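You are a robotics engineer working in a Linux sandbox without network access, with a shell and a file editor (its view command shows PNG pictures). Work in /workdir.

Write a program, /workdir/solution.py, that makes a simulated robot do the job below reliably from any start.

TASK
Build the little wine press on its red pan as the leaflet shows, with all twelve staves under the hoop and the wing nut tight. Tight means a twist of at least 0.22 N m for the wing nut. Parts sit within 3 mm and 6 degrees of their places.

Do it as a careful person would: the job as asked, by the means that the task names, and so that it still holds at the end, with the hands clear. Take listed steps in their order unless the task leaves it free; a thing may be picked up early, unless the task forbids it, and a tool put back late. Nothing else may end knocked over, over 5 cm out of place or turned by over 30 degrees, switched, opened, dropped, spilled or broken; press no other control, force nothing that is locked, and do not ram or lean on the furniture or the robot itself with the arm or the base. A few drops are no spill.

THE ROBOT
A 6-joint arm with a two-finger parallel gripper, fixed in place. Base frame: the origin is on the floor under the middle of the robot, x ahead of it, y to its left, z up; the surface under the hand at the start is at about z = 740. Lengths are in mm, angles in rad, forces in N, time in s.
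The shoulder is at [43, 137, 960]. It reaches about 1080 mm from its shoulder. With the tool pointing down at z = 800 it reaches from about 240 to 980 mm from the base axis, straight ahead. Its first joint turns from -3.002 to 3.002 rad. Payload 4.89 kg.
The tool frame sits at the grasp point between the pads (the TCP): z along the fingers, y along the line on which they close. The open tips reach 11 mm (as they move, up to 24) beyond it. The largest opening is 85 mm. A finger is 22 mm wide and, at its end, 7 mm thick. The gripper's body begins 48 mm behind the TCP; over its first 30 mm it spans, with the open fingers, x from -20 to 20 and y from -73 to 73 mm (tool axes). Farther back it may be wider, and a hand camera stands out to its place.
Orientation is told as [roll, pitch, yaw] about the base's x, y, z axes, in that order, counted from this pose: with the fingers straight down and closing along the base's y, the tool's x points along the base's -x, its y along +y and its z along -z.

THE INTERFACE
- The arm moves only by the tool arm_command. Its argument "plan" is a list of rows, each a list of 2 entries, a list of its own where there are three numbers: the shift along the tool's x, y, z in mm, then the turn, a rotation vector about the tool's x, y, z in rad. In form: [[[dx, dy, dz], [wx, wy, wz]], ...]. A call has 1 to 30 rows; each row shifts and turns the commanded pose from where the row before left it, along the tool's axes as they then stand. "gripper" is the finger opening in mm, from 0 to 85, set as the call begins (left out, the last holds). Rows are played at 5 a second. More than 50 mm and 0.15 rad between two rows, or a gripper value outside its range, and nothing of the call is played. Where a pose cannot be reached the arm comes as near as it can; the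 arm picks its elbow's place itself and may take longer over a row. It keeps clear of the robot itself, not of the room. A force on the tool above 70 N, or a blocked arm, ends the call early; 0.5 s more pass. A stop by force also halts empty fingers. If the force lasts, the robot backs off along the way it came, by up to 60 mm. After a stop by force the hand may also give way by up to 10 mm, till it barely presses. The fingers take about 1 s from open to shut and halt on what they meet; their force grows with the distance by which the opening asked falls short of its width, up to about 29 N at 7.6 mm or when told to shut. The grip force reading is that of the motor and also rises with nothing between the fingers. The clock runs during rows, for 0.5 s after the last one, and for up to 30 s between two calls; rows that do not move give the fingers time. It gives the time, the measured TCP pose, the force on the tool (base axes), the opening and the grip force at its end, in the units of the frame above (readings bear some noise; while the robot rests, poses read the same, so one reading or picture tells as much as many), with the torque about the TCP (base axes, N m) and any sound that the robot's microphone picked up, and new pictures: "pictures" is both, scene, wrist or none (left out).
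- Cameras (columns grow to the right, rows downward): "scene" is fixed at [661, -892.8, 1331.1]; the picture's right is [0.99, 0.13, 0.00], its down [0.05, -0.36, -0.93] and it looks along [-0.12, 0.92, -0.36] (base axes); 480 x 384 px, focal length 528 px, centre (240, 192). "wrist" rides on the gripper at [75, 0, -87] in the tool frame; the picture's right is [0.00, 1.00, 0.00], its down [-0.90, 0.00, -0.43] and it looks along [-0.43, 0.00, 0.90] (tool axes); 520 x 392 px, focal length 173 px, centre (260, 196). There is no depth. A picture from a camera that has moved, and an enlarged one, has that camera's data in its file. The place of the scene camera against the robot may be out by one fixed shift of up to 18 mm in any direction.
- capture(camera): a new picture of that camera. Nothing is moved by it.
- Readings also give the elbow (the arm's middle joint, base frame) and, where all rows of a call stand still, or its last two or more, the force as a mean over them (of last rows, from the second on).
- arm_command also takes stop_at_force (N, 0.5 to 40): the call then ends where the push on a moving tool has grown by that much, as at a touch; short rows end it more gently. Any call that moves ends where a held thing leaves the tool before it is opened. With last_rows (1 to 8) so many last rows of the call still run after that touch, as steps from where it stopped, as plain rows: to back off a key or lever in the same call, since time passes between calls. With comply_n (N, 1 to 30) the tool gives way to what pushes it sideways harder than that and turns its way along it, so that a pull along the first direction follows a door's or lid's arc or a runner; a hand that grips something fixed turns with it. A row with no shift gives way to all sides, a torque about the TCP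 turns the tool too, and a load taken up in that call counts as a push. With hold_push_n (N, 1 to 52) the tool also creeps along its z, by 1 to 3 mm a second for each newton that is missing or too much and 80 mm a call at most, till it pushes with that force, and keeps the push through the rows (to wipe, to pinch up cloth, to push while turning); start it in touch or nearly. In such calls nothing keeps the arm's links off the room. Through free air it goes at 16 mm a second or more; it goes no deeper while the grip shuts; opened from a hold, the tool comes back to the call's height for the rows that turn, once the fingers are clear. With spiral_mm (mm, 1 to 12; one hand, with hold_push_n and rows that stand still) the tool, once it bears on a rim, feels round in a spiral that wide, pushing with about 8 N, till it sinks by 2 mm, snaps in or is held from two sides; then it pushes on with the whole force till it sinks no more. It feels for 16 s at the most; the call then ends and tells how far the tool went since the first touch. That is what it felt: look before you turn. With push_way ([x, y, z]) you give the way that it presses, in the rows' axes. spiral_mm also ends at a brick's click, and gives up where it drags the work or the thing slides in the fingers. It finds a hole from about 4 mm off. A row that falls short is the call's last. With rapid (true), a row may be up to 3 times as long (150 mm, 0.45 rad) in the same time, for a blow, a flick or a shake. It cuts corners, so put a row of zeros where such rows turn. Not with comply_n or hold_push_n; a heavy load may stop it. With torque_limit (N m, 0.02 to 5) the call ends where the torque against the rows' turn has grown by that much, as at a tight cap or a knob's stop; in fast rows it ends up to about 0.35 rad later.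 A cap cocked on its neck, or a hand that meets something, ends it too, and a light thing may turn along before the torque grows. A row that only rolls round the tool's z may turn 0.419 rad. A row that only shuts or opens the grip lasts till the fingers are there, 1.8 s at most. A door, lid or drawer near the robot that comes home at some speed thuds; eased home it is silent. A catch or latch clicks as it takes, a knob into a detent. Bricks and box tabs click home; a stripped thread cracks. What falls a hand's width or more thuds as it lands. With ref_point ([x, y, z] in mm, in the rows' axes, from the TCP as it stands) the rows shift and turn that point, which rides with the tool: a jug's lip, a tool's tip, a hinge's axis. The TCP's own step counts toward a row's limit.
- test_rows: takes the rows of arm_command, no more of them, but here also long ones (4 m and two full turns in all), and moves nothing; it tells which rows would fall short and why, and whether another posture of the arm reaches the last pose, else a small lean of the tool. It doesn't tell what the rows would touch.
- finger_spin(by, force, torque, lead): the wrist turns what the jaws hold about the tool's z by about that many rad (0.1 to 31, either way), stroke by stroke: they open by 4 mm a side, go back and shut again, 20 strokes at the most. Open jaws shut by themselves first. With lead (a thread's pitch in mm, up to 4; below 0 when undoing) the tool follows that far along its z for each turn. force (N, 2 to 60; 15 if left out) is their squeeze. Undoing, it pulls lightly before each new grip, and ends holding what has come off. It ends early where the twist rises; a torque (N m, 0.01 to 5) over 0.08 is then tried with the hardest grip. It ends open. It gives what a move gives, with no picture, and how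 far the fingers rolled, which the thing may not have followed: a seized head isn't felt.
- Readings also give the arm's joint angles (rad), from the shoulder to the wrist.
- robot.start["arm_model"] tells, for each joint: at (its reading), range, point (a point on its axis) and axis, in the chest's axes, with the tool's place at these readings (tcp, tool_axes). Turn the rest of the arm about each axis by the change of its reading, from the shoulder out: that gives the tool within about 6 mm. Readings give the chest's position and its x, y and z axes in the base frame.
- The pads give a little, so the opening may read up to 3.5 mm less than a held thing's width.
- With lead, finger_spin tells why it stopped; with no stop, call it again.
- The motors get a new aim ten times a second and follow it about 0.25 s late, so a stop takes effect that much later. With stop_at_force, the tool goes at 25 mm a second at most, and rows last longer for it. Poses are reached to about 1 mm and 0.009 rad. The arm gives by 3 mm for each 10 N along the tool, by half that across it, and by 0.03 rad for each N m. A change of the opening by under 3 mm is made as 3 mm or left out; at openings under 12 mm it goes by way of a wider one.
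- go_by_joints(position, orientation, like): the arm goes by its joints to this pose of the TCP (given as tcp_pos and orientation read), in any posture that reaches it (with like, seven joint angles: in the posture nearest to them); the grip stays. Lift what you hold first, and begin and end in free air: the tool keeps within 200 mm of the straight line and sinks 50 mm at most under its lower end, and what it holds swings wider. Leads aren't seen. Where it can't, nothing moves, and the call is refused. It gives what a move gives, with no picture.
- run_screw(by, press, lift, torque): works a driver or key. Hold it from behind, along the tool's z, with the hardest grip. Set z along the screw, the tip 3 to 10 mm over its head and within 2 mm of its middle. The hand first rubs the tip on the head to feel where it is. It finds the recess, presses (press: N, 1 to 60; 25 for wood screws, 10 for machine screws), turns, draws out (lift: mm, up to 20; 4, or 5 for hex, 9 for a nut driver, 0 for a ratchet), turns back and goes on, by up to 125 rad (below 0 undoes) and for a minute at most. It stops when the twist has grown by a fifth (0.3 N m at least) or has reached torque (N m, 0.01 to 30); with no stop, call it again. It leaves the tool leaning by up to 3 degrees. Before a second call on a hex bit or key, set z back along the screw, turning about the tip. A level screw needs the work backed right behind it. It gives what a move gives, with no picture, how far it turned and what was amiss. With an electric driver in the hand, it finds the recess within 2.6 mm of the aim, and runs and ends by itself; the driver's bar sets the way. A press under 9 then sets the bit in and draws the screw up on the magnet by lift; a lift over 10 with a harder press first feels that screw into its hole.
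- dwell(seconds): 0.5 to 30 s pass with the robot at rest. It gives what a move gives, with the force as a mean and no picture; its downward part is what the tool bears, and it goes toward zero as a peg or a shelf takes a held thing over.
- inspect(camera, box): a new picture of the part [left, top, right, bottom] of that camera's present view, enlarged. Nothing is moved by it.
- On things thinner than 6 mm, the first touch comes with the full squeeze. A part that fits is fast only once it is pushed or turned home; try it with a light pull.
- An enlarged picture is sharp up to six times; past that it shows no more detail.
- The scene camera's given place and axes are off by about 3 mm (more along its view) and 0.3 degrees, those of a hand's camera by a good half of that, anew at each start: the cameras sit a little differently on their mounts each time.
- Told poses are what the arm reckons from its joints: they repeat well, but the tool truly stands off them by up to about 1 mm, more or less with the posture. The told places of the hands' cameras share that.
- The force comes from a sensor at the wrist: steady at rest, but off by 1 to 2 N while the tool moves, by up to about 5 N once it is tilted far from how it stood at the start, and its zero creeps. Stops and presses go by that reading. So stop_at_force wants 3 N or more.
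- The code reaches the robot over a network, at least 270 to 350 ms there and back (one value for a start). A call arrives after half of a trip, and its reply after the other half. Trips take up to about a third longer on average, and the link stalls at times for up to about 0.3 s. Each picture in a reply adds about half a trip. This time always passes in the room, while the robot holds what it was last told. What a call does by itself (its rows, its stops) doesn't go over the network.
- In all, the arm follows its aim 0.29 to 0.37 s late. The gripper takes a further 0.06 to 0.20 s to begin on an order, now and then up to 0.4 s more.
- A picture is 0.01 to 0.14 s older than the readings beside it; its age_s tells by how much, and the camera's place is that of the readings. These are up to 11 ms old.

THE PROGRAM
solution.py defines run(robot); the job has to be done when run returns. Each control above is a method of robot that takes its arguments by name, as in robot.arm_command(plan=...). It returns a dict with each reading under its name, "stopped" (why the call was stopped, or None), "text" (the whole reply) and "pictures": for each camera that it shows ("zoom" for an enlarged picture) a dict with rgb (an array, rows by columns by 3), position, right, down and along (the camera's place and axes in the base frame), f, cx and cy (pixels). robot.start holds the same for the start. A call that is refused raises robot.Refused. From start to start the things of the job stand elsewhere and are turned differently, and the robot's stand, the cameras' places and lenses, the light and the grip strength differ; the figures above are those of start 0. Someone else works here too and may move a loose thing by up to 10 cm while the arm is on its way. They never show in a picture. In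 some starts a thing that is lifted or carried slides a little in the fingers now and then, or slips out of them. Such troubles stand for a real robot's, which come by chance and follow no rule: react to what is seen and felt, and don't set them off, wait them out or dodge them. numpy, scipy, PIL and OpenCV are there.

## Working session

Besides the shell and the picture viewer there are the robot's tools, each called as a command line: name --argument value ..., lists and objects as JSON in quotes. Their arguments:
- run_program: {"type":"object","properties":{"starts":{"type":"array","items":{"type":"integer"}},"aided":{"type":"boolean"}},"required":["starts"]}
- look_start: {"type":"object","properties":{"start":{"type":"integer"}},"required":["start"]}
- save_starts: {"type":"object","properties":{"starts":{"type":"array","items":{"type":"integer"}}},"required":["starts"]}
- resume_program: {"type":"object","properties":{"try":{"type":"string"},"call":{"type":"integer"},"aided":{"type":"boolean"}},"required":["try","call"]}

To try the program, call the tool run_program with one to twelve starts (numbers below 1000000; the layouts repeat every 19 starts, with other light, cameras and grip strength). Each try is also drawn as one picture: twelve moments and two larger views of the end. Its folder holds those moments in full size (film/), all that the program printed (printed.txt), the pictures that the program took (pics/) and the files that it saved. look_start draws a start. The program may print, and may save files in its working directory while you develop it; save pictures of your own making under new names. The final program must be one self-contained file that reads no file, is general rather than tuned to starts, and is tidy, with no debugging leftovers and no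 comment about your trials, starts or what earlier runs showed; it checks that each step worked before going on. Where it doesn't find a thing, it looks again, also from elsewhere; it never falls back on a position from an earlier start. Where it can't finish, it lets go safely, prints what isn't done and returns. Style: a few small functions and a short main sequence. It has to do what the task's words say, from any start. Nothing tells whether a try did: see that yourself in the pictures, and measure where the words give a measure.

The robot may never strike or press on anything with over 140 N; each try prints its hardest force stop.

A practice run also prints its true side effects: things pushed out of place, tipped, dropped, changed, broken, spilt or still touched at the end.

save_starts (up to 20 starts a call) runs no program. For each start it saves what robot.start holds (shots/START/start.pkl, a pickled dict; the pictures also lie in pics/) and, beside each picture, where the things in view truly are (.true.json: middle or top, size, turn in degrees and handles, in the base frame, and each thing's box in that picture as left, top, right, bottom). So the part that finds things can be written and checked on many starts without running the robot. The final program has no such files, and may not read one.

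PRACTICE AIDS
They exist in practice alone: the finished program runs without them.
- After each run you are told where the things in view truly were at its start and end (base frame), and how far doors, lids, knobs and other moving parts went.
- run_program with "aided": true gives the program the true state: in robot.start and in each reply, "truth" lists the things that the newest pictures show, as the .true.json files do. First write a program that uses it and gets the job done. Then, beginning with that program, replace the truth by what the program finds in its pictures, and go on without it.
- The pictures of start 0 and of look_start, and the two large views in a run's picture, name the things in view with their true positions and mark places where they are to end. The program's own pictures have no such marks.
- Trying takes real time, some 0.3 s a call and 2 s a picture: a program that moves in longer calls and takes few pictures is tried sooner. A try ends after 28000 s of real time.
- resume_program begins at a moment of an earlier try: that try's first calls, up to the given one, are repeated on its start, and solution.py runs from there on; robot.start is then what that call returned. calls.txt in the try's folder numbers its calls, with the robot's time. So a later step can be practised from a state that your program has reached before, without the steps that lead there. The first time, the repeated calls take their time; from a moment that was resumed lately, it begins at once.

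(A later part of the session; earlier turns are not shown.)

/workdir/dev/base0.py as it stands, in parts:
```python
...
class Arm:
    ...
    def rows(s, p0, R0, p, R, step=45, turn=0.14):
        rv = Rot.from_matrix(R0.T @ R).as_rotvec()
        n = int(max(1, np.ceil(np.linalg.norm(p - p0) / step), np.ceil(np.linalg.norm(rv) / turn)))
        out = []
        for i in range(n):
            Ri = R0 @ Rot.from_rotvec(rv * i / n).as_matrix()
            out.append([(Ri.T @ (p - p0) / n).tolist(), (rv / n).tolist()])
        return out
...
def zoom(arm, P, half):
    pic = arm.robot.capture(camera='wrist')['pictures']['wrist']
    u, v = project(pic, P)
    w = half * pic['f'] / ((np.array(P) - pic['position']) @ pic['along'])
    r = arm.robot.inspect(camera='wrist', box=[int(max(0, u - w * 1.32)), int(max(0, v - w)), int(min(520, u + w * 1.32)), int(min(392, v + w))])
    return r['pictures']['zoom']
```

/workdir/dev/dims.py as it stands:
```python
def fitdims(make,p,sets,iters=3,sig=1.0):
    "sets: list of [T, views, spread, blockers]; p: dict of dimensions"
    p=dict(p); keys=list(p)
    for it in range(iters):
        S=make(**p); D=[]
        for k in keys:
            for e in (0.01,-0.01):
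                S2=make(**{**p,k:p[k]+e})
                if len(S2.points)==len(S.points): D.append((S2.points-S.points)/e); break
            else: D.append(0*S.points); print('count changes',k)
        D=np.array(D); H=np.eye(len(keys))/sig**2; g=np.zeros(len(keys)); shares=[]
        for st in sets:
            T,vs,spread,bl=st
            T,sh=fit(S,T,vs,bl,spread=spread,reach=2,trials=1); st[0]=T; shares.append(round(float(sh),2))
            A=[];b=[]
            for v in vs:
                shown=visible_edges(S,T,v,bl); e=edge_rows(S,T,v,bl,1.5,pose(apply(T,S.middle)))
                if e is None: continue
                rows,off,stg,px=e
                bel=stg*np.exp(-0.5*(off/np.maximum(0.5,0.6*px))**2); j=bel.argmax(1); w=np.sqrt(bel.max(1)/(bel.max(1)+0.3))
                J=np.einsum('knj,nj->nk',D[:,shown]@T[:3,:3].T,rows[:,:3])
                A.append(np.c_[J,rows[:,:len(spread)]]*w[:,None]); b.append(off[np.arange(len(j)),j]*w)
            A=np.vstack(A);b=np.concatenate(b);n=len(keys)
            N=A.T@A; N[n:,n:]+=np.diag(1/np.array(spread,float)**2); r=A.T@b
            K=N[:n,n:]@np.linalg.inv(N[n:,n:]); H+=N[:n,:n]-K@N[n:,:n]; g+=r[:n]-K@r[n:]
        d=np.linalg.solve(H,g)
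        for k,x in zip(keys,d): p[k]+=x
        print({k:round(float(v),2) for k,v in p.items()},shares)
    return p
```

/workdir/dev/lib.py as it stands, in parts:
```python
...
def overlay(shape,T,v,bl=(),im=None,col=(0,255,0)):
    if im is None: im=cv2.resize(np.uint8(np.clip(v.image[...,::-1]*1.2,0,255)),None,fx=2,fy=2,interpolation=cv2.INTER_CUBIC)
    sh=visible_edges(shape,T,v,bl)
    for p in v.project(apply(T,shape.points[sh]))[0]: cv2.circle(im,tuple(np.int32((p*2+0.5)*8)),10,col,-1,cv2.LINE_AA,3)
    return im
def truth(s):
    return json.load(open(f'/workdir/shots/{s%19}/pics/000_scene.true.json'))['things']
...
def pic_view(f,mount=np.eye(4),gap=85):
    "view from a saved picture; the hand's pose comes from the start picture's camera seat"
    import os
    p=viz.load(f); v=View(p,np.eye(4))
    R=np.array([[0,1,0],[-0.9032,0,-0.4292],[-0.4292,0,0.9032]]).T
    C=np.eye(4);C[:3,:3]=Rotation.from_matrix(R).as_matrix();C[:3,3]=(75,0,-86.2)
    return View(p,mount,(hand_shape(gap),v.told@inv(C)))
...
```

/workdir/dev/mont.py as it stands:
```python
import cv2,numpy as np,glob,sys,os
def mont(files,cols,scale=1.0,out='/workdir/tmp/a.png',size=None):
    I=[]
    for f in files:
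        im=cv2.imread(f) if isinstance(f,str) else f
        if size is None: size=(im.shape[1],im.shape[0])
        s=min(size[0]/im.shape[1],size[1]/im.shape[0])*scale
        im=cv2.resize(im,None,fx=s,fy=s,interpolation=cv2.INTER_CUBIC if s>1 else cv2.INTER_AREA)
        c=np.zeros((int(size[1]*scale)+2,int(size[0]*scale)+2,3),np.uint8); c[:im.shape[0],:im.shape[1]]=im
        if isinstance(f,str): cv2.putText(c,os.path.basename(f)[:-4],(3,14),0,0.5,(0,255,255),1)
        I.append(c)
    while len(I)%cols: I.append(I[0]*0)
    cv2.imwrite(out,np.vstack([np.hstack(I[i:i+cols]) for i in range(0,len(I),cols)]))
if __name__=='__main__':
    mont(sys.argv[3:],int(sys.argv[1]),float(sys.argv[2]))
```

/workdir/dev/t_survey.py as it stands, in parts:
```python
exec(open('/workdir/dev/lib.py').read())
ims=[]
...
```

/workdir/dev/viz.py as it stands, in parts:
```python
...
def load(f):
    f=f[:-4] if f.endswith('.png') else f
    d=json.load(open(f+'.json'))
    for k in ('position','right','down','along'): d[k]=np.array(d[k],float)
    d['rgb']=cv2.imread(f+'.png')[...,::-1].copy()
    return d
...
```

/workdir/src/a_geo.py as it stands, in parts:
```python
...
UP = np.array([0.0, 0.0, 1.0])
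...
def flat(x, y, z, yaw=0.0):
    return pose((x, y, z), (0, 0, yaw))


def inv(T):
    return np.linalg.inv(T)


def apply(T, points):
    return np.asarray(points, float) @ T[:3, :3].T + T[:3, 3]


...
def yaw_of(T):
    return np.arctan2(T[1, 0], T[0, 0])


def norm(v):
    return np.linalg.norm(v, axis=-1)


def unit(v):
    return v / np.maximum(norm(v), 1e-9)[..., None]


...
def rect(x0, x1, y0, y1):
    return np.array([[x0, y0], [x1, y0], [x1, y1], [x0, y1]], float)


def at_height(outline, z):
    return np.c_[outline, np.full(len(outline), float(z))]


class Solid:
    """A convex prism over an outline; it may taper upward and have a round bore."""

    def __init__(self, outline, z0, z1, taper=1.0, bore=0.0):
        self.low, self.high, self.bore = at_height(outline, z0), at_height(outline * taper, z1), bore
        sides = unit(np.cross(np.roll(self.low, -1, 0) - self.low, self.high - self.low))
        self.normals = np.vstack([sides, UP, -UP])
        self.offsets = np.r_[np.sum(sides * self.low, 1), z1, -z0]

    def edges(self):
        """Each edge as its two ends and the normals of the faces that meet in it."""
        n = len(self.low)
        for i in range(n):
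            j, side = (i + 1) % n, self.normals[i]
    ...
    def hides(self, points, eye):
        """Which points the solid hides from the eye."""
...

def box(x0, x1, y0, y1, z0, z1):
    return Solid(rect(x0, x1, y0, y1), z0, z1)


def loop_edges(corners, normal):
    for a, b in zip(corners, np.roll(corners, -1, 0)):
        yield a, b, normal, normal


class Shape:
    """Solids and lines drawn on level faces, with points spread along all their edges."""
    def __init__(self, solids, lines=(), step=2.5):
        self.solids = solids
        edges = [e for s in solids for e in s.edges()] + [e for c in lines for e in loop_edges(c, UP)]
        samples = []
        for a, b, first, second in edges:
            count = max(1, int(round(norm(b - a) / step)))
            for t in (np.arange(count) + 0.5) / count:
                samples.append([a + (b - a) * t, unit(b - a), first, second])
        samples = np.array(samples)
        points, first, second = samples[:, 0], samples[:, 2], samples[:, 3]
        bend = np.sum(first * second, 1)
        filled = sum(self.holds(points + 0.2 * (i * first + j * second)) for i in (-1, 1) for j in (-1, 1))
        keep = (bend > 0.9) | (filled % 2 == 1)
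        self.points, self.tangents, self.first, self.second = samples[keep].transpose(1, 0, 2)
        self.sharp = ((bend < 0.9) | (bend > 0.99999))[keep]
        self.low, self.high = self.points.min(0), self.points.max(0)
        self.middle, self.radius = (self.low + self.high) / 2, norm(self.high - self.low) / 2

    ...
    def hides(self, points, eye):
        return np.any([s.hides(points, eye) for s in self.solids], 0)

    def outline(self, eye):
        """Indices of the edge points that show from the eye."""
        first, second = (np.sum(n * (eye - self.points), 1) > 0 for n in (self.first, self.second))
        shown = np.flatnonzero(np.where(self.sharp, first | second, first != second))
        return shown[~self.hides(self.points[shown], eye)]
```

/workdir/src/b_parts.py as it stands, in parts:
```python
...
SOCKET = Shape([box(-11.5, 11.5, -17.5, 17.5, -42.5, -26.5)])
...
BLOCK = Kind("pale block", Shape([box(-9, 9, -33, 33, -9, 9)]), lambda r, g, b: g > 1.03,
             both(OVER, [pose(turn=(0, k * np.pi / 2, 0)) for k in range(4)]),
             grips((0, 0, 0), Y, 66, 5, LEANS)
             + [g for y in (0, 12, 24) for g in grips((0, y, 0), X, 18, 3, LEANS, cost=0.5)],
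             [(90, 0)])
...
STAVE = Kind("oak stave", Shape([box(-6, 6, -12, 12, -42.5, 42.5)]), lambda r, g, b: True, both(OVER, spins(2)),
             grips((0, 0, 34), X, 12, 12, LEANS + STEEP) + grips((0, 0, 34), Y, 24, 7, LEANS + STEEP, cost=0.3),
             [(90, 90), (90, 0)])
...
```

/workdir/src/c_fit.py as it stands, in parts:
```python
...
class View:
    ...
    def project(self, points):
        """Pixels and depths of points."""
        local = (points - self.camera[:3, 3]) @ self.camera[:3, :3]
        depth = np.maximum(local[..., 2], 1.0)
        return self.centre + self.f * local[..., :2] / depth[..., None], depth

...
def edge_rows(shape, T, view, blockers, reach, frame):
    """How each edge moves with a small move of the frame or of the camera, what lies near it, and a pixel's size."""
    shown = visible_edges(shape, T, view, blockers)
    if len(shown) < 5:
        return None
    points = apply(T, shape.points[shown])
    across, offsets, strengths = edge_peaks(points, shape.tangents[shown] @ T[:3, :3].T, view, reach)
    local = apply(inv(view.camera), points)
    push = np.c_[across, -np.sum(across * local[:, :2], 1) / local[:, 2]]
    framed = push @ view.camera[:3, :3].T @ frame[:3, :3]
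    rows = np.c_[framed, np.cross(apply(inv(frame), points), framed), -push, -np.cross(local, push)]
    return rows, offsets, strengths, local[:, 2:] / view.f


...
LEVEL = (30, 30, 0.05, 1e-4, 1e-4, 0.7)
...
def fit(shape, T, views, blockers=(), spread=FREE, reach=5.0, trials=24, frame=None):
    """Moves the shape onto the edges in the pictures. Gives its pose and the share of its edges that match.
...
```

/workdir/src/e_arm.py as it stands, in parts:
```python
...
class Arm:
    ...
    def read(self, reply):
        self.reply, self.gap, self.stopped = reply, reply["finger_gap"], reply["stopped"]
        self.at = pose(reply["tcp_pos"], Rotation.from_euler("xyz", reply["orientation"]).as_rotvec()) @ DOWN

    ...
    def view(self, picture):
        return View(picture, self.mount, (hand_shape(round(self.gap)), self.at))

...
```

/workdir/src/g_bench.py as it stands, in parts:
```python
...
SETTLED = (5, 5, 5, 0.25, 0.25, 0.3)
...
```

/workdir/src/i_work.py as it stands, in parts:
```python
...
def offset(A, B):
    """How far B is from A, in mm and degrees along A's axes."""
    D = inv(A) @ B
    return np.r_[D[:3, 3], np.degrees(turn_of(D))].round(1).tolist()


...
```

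View /workdir/runs/013_start38/film.png

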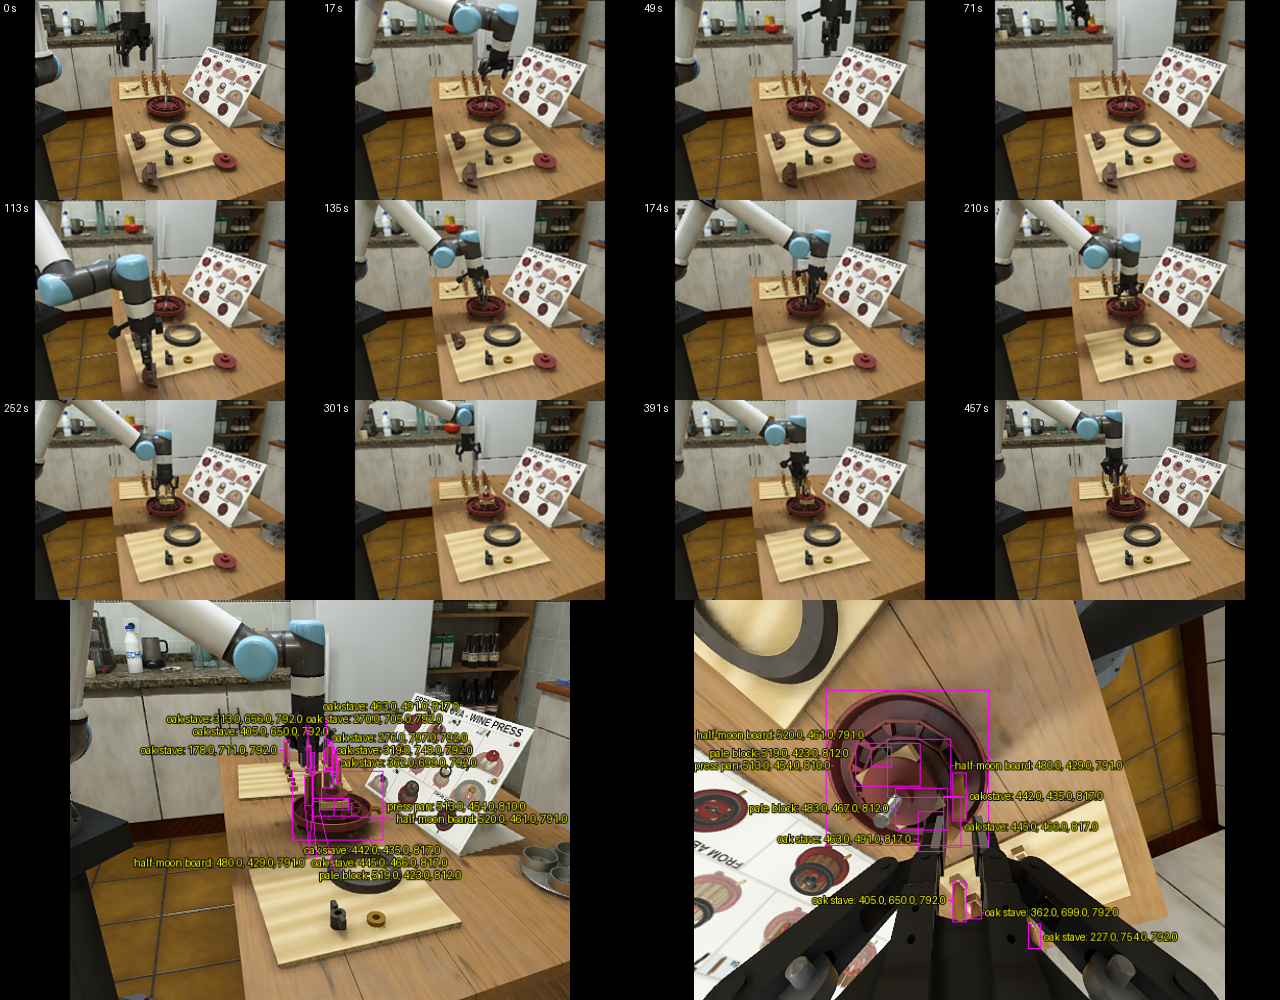

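```bash
cd /workdir; cat runs/010_start2/printed.txt | cut -c1-220 | head -9; ls runs/013_start38/pics/*zoom.png | wc -l; python3 dev/mont.py 4 0.62 $(ls runs/013_start38/pics/*zoom.png | sed -n '32,37p;50,56p;64,66p')
```

```text
 2.1 [479.6, -19.9, 900.3] [0.0, 0.002, 0.0] F [0.3, -0.3, 0.2] M [0.04, 0.04, 0.02] gap 0.0 18.3 None
[[0.3, 0, 0], [0, 0, 0]] [479.6, 479.6, 479.6, 478.3, 478.3, 478.3, 477.6, 477.6, 477.6, 477.6, 476.5, 476.5]
[[-0.3, 0, 0], [0, 0, 0]] [476.5, 476.5, 477.4, 477.4, 477.4, 477.4, 478.4, 478.4]
[[0, 0.3, 0], [0, 0, 0]] [-20.5, -19.6, -19.6, -19.6, -18.7, -18.7, -18.7, -18.3]
[[0, 1.3, 0], [0, 0, 0]] [-16.3, -15.0, -14.0, -13.0, -11.8, -9.8]
[[0, 0, 0.3], [0, 0, 0]] [900.4, 899.3, 899.3, 899.3, 898.5, 898.5, 898.5, 897.5]
[[0, 0, 0], [0, 0.003, 0]] [0.002, 0.002, 0.01, 0.01, 0.01, 0.019, 0.019, 0.023, 0.03, 0.03]
[[0, 0, 0], [0, 0, 0.003]] [0.0, -0.009, -0.009, -0.009, -0.017, -0.017, -0.017, -0.026, -0.026, -0.026]
 75.1 [479.0, -9.9, 897.6] [-0.002, 0.03, -0.026] F [0.0, 0.2, -0.5] M [-0.02, 0.01, 0.01] gap 0.0 17.9 None
70
```

View /workdir/tmp/a.png

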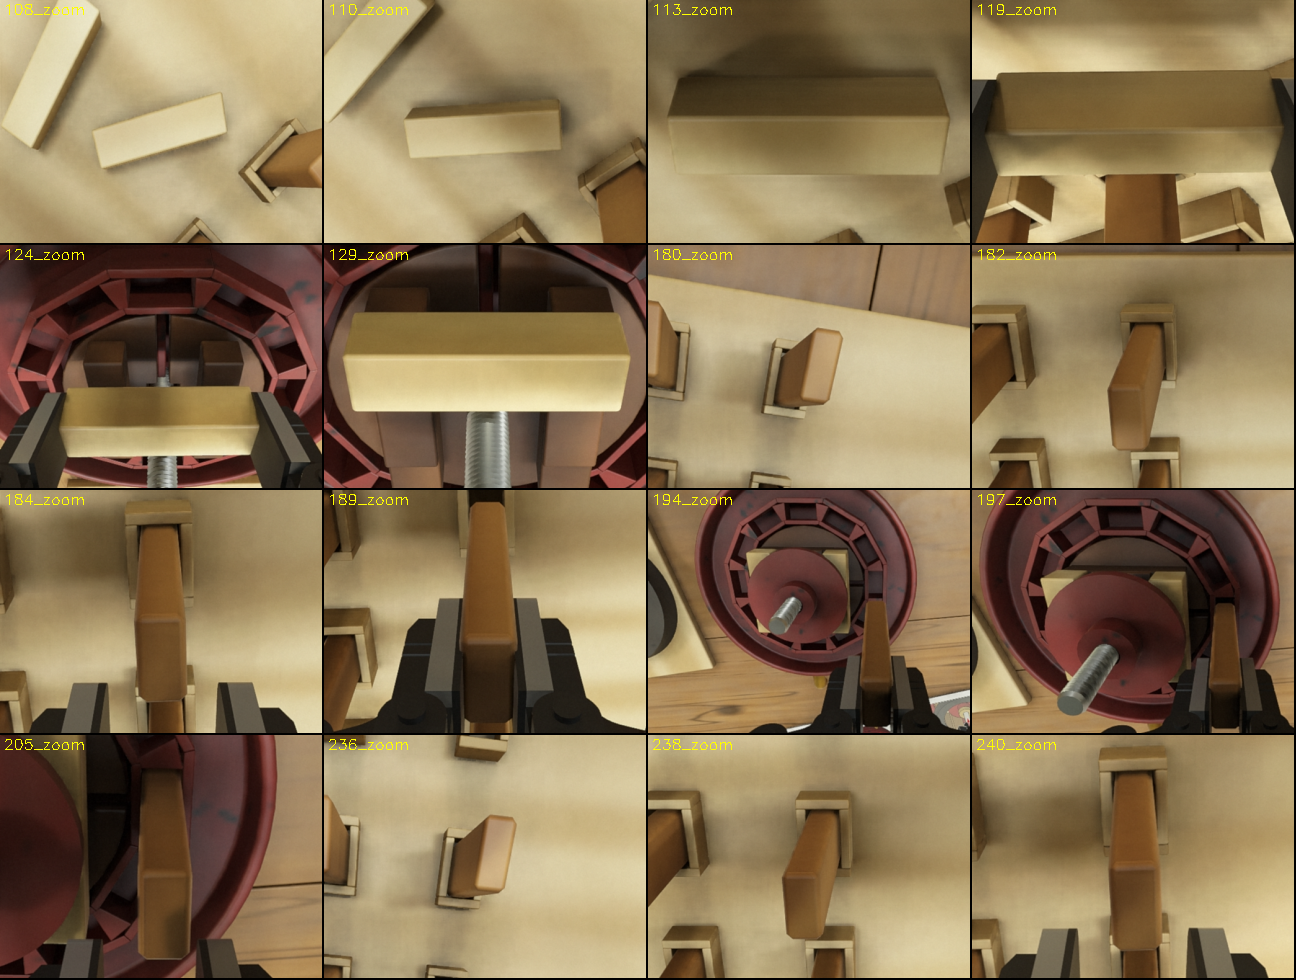

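```bash
cd /workdir; python3 - <<'E'
s=open('src/a_geo.py').read()
s=s.replace('''    """A convex prism over an outline; it may taper upward and have a round bore."""

    def __init__(self, outline, z0, z1, taper=1.0, bore=0.0):
        self.low, self.high, self.bore = at_height(outline, z0), at_height(outline * taper, z1), bore
''','''    """A convex prism over an outline; it may taper upward, have a round bore, and have rounded edges."""

    def __init__(self, outline, z0, z1, taper=1.0, bore=0.0, rounding=0.0):
        self.low, self.high = at_height(outline, z0), at_height(outline * taper, z1)
        self.bore, self.rounding = bore, rounding
''')
s=s.replace('''def box(x0, x1, y0, y1, z0, z1):
    return Solid(rect(x0, x1, y0, y1), z0, z1)
''','''def box(x0, x1, y0, y1, z0, z1, rounding=0.0):
    return Solid(rect(x0, x1, y0, y1), z0, z1, rounding=rounding)
''')
s=s.replace('''        edges = [e for s in solids for e in s.edges()] + [e for c in lines for e in loop_edges(c, UP)]
        samples = []
        for a, b, first, second in edges:
            count = max(1, int(round(norm(b - a) / step)))
            for t in (np.arange(count) + 0.5) / count:
                samples.append([a + (b - a) * t, unit(b - a), first, second])
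''','''        edges = [(*e, s.rounding) for s in solids for e in s.edges()] + [(*e, 0) for c in lines for e in loop_edges(c, UP)]
        samples = []
        for a, b, first, second, rounding in edges:
            length = norm(b - a) - 2 * rounding
            count = max(1, int(round(length / step)))
            for t in rounding + length * (np.arange(count) + 0.5) / count:
                samples.append([a + unit(b - a) * t, unit(b - a), first, second, [rounding] * 3])
''')
s=s.replace("self.points, self.tangents, self.first, self.second = samples","self.points, self.tangents, self.first, self.second, self.rounding = samples")
s=s.replace('''        return shown[~self.hides(self.points[shown], eye)]
''','''        return shown[~self.hides(self.points[shown], eye)]

    def seen_from(self, eye, shown):
        """Where these edge points appear, given the rounding, and how surely."""
        points, first, second = self.points[shown], self.first[shown], self.second[shown]
        across = unit(np.cross(self.tangents[shown], eye - points))
        across *= np.sign(np.sum(across * (first + second), 1))[:, None]
        crease = np.minimum(*(np.sum(n * (eye - points), 1) for n in (first, second)))[:, None] > 0
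        rounding = self.rounding[shown]
        return (points + rounding * (np.where(crease, unit(first + second), across) - first - second),
                1 / (1 + 2 * rounding[:, :1] * crease))
''')
open('src/a_geo.py','w').write(s)
s=open('src/c_fit.py').read()
s=s.replace('''    points = apply(T, shape.points[shown])
    across, offsets''','''    points, sure = shape.seen_from(apply(inv(T), view.camera[:3, 3]), shown)
    points = apply(T, points)
    across, offsets''').replace("return rows, offsets, strengths, local[:, 2:] / view.f","return rows * sure, offsets * sure, strengths, local[:, 2:] / view.f")
open('src/c_fit.py','w').write(s)
s=open('dev/dims.py').read()
s=s.replace("D.append((S2.points-S.points)/e); break","D.append((S2,e)); break").replace("D.append(0*S.points); print","D.append((S,1)); print").replace("D=np.array(D); ","")
s=s.replace("J=np.einsum('knj,nj->nk',D[:,shown]@T[:3,:3].T,rows[:,:3])","eye=apply(inv(T),v.camera[:3,3]); J=np.einsum('knj,nj->nk',np.array([(S2.seen_from(eye,shown)[0]-S.seen_from(eye,shown)[0])/e for S2,e in D])@T[:3,:3].T,rows[:,:3])")
open('dev/dims.py','w').write(s)
s=open('dev/lib.py').read()
s=s.replace("v.project(apply(T,shape.points[sh]))[0]","v.project(apply(T,shape.seen_from(apply(inv(T),v.camera[:3,3]),sh)[0]))[0]")
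open('dev/lib.py','w').write(s)
E
cat > tmp/t.py <<'E'
exec(open('/workdir/dev/lib.py').read()); exec(open('/workdir/dev/dims.py').read())
d='runs/013_start38'; pan,mount=pickle.load(open(d+'/pan.pkl','rb'))
fs=sorted(glob.glob(d+'/pics/*zoom.png'))
V=lambda i,g=85:pic_view(fs[i],mount,g)
z=pan[2,3]
sets=[]
for i,xy in ((49,(307,564)),(56,(264,613)),(63,(356,607))):
    vs=[V(i),V(i+1),V(i+2,22)]
    best=max((fit(STAVE.shape,flat(*t['centre'][:2],z+52.5,np.radians(41)),vs,[(SOCKET,flat(*t['centre'][:2],z+52.5,np.radians(41)))],LEVEL,4) for t in truth(0)[1:13]),key=lambda a:a[1])
    print(best[0][:3,3],best[1]); sets.append([best[0],vs,(3,3,3,.05,.05,.1),[(SOCKET,best[0])]])
for r in (0,1,1.5,2,2.5):
    S=Shape([box(-6,6,-12,12,-42.5,42.5,r)])
    print(r,[(lambda f:(offset(T,f[0]),round(float(f[1]),2)))(fit(S,T,vs,bl,SETTLED,4)) for T,vs,sp,bl in sets])
mk=lambda a,b,r:Shape([box(-a,a,-b,b,-42.5,42.5,r)])
p=fitdims(mk,dict(a=6,b=12,r=1.5),sets,4); print([s[0][2,3]-z for s in sets])
mk2=lambda a,b,h:Shape([box(-a,a,-b,b,-42.5,h)])
s2=[[s[0],s[1],(1,1,.01,.001,.001,.02),[(STAVE.shape,s[0])]] for s in sets]
p2=fitdims(mk2,dict(a=9.6,b=15.6,h=-26.5),s2,4)
ims=[overlay(mk2(**p2),s2[0][0],v,s2[0][3],overlay(mk(**p),sets[0][0],v,sets[0][3]),(255,0,0)) for v in sets[0][1]]
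sets=[]
for i in (31,37):
    vs=[V(i),V(i+1),V(i+2,76)]
    c=vs[2].camera; q=apply(c,np.r_[(np.array([260,196])-vs[2].centre)/vs[2].f,1]*100); q=c[:3,3]+(q-c[:3,3])*(z+19-c[2,3])/(q[2]-c[2,3])
    T,sh=fit(BLOCK.shape,flat(*q,yaw_of(c)+np.pi/2),vs,(),LEVEL,8); print(T[:3,3],sh); sets.append([T,vs,(3,3,3,.05,.05,.1),()])
for r in (0,.5,1,1.5):
    S=Shape([box(-9,9,-33,33,-9,9,r)])
    print(r,[(lambda f:(offset(T,f[0]),round(float(f[1]),2)))(fit(S,T,vs,bl,SETTLED,4)) for T,vs,sp,bl in sets])
mk=lambda a,b,c,r:Shape([box(-a,a,-b,b,-c,c,r)])
p=fitdims(mk,dict(a=9,b=33,c=9,r=0.8),sets,4); print([s[0][2,3]-z for s in sets])
ims+=[overlay(mk(**p),sets[0][0],v) for v in sets[0][1]]
mont(ims,3,0.45)
E
python3 tmp/t.py
```

```text
[355.48448657 609.22413201 790.83141708] 0.7297075269084844
[220.94861047 666.60792715 790.83147693] 0.733928388083643
[177.72260694 714.20731169 790.83147693] 0.7573840477737547
0 [([-0.1, -0.0, 0.4, -0.2, -0.0, 0.0], 0.73), ([-0.6, -0.7, 0.0, -1.1, 1.1, 6.3], 0.65), ([-0.4, -0.7, 0.0, -1.0, -0.6, 1.3], 0.69)]
1 [([-0.5, 0.2, 0.6, -0.1, -0.0, -1.5], 0.79), ([0.6, -0.7, 0.0, -2.2, 3.2, 4.6], 0.69), ([0.1, -0.6, 0.0, -0.4, 0.9, 1.0], 0.73)]
1.5 [([-0.8, 0.1, 0.9, -0.1, 0.0, -1.2], 0.82), ([0.0, -1.2, 0.1, -3.1, 1.1, 3.4], 0.66), ([0.1, -0.8, 0.0, -1.2, 1.0, 1.0], 0.74)]
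2 [([-1.0, -0.0, 0.9, -0.1, -0.1, -0.0], 0.82), ([0.1, -3.8, -1.9, -7.0, -1.4, 11.6], 0.37), ([-0.1, -1.1, 0.0, -1.7, 0.4, 1.3], 0.7)]
2.5 [([-1.2, -0.2, 0.6, -0.1, -0.1, 1.1], 0.82), ([0.3, -4.1, -2.0, -6.7, -0.8, 11.6], 0.38), ([-0.1, -1.2, 0.1, -2.0, 0.6, 1.3], 0.71)]
{'a': 6.22, 'b': 12.01, 'r': 1.45} [0.81, 0.6, 0.7]
{'a': 6.33, 'b': 11.89, 'r': 1.41} [0.82, 0.7, 0.78]
{'a': 6.35, 'b': 11.84, 'r': 1.34} [0.82, 0.74, 0.78]
{'a': 6.39, 'b': 11.8, 'r': 1.28} [0.82, 0.75, 0.78]
[np.float64(53.96906500288458), np.float64(52.50349408127795), np.float64(52.50162409927884)]
{'a': 9.67, 'b': 15.56, 'h': -26.58} [0.38, 0.3, 0.27]
{'a': 9.74, 'b': 15.58, 'h': -26.81} [0.41, 0.31, 0.28]
{'a': 9.79, 'b': 15.54, 'h': -27.11} [0.41, 0.32, 0.27]
{'a': 9.81, 'b': 15.52, 'h': -27.34} [0.42, 0.33, 0.31]
[201.09280795 599.29983932 757.32656321] 0.5725763595855837
[171.70919236 548.31694294 757.31651721] 0.6323402189924098
0 [([-0.1, -0.0, -0.8, 0.1, -1.5, -0.2], 0.62), ([-0.2, 0.0, -1.0, -0.2, 0.6, -0.0], 0.72)]
0.5 [([-0.7, -0.1, -1.0, -0.5, 1.1, -0.1], 0.73), ([-0.2, 0.1, -0.9, -0.2, 0.1, -0.0], 0.8)]
1 [([-0.4, -0.1, -0.5, -0.4, 1.1, -0.2], 0.79), ([-0.2, 0.2, -0.7, -0.1, -0.1, -0.0], 0.86)]
1.5 [([-0.1, -0.0, 0.1, -0.6, -3.1, 0.1], 0.76), ([-0.1, 0.2, -0.5, -0.2, -0.4, 0.0], 0.87)]
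{'a': 8.84, 'b': 32.85, 'c': 8.87, 'r': 0.46} [0.75, 0.84]
{'a': 8.66, 'b': 32.68, 'c': 8.69, 'r': -0.12} [0.75, 0.87]
{'a': 8.61, 'b': 32.57, 'c': 8.44, 'r': -0.58} [0.71, 0.85]
{'a': 8.6, 'b': 32.52, 'c': 8.37, 'r': -0.63} [0.63, 0.81]
[np.float64(18.738910065858022), np.float64(18.154323131883984)]
```

View /workdir/tmp/a.png

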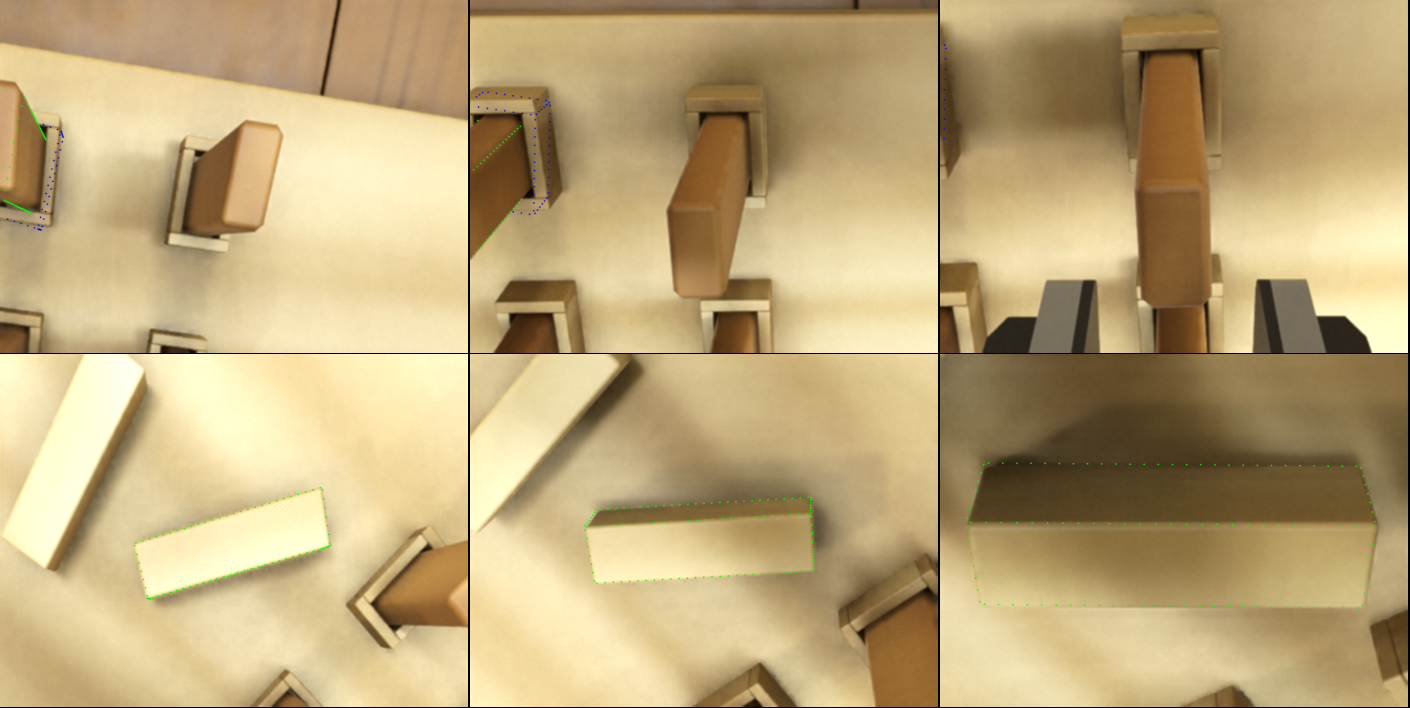

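```bash
cd /workdir; python3 - <<'E'
s=open('tmp/t.py').read()
s=s.replace("for t in truth(0)[1:13]),key","for t in truth(0)[1:13] if norm(t['centre'][:2]-vs[2].blockers[0][1][:2,3])<10),key")
s=s[:s.index("sets=[]\nfor i in (31")]+"mont(ims,3,0.45)"
open('tmp/t.py','w').write(s)
E
python3 tmp/t.py
```

```text
[305.47234037 565.51238131 790.83008064] 0.5966901295283564
[262.51512348 614.47325018 790.8293822 ] 0.6439006929950949
[219.82715446 663.21779441 790.82944166] 0.6190952870575108
0 [([0.0, -0.0, -4.7, -0.9, 0.0, 0.4], 0.66), ([0.0, -0.0, -1.1, -0.3, -0.1, 0.2], 0.66), ([0.0, -0.1, -4.0, -0.1, -0.1, 0.3], 0.67)]
1 [([-0.0, -0.3, -2.9, 0.1, -0.1, 1.1], 0.75), ([-0.1, -0.5, -2.7, 0.1, -0.2, 0.6], 0.76), ([-0.0, -0.5, -3.0, -0.0, -0.2, 0.6], 0.76)]
1.5 [([-0.0, -0.5, -2.3, 0.5, -0.2, 1.4], 0.77), ([-0.2, -1.0, -1.1, 1.1, -0.2, 1.0], 0.76), ([-0.0, -0.6, -2.5, 0.1, -0.2, 1.1], 0.75)]
2 [([-0.1, -0.7, -1.3, 1.1, -0.2, 1.8], 0.77), ([-0.4, -1.6, -0.7, 0.0, 0.0, 1.4], 0.79), ([-0.3, -1.7, -1.0, -0.2, 0.1, 1.4], 0.79)]
2.5 [([-0.4, -1.6, -0.9, -0.3, 0.2, 2.3], 0.79), ([-0.4, -1.7, -0.3, -0.0, 0.0, 1.9], 0.83), ([-0.3, -1.7, -0.6, -0.2, 0.1, 2.0], 0.81)]
{'a': 6.0, 'b': 12.03, 'r': 1.34} [0.77, 0.77, 0.75]
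{'a': 5.99, 'b': 12.08, 'r': 1.3} [0.78, 0.77, 0.76]
{'a': 6.0, 'b': 12.14, 'r': 1.33} [0.77, 0.76, 0.76]
{'a': 6.01, 'b': 12.2, 'r': 1.44} [0.77, 0.77, 0.77]
[np.float64(49.664005732773944), np.float64(49.78104580019715), np.float64(49.475416024695505)]
{'a': 9.73, 'b': 15.62, 'h': -26.63} [0.46, 0.4, 0.38]
{'a': 9.86, 'b': 15.59, 'h': -26.82} [0.49, 0.44, 0.43]
{'a': 9.92, 'b': 15.58, 'h': -27.0} [0.51, 0.54, 0.43]
{'a': 9.96, 'b': 15.56, 'h': -27.21} [0.51, 0.55, 0.44]
```

View /workdir/tmp/a.png

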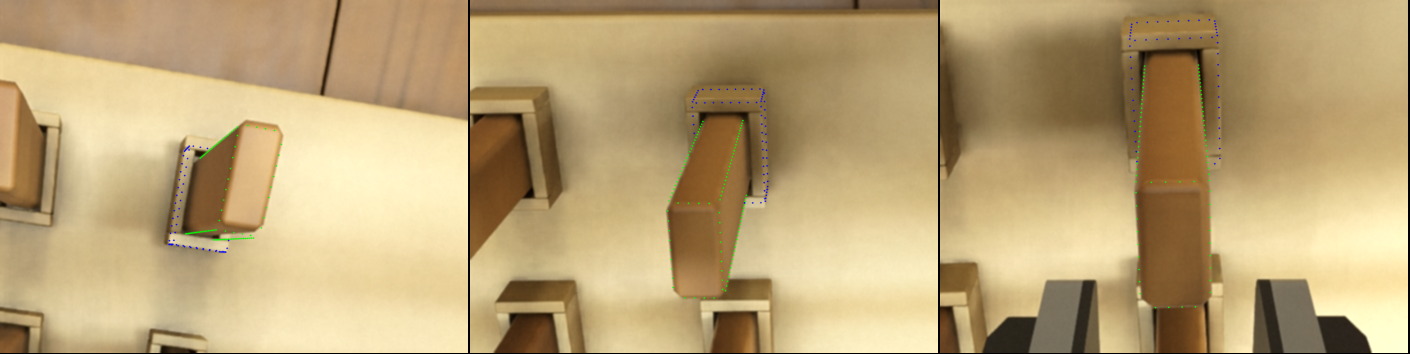

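```bash
cd /workdir; python3 - <<'E'
import cv2,sys;sys.path.insert(0,'dev');from mont import mont
a=cv2.imread('runs/005_start1/pics/009_zoom.png');print(a.shape)
b=cv2.imread('runs/013_start38/pics/189_zoom.png');c=cv2.imread('runs/013_start38/pics/184_zoom.png');d=cv2.imread('runs/013_start38/pics/180_zoom.png')
mont([a[15:165,205:355],b[5:155,190:340],b[210:360,190:340],c[190:340,180:330],d[120:270,180:330],c[5:155,180:330]],3,3)
E
```

```text
(384, 480, 3)
```

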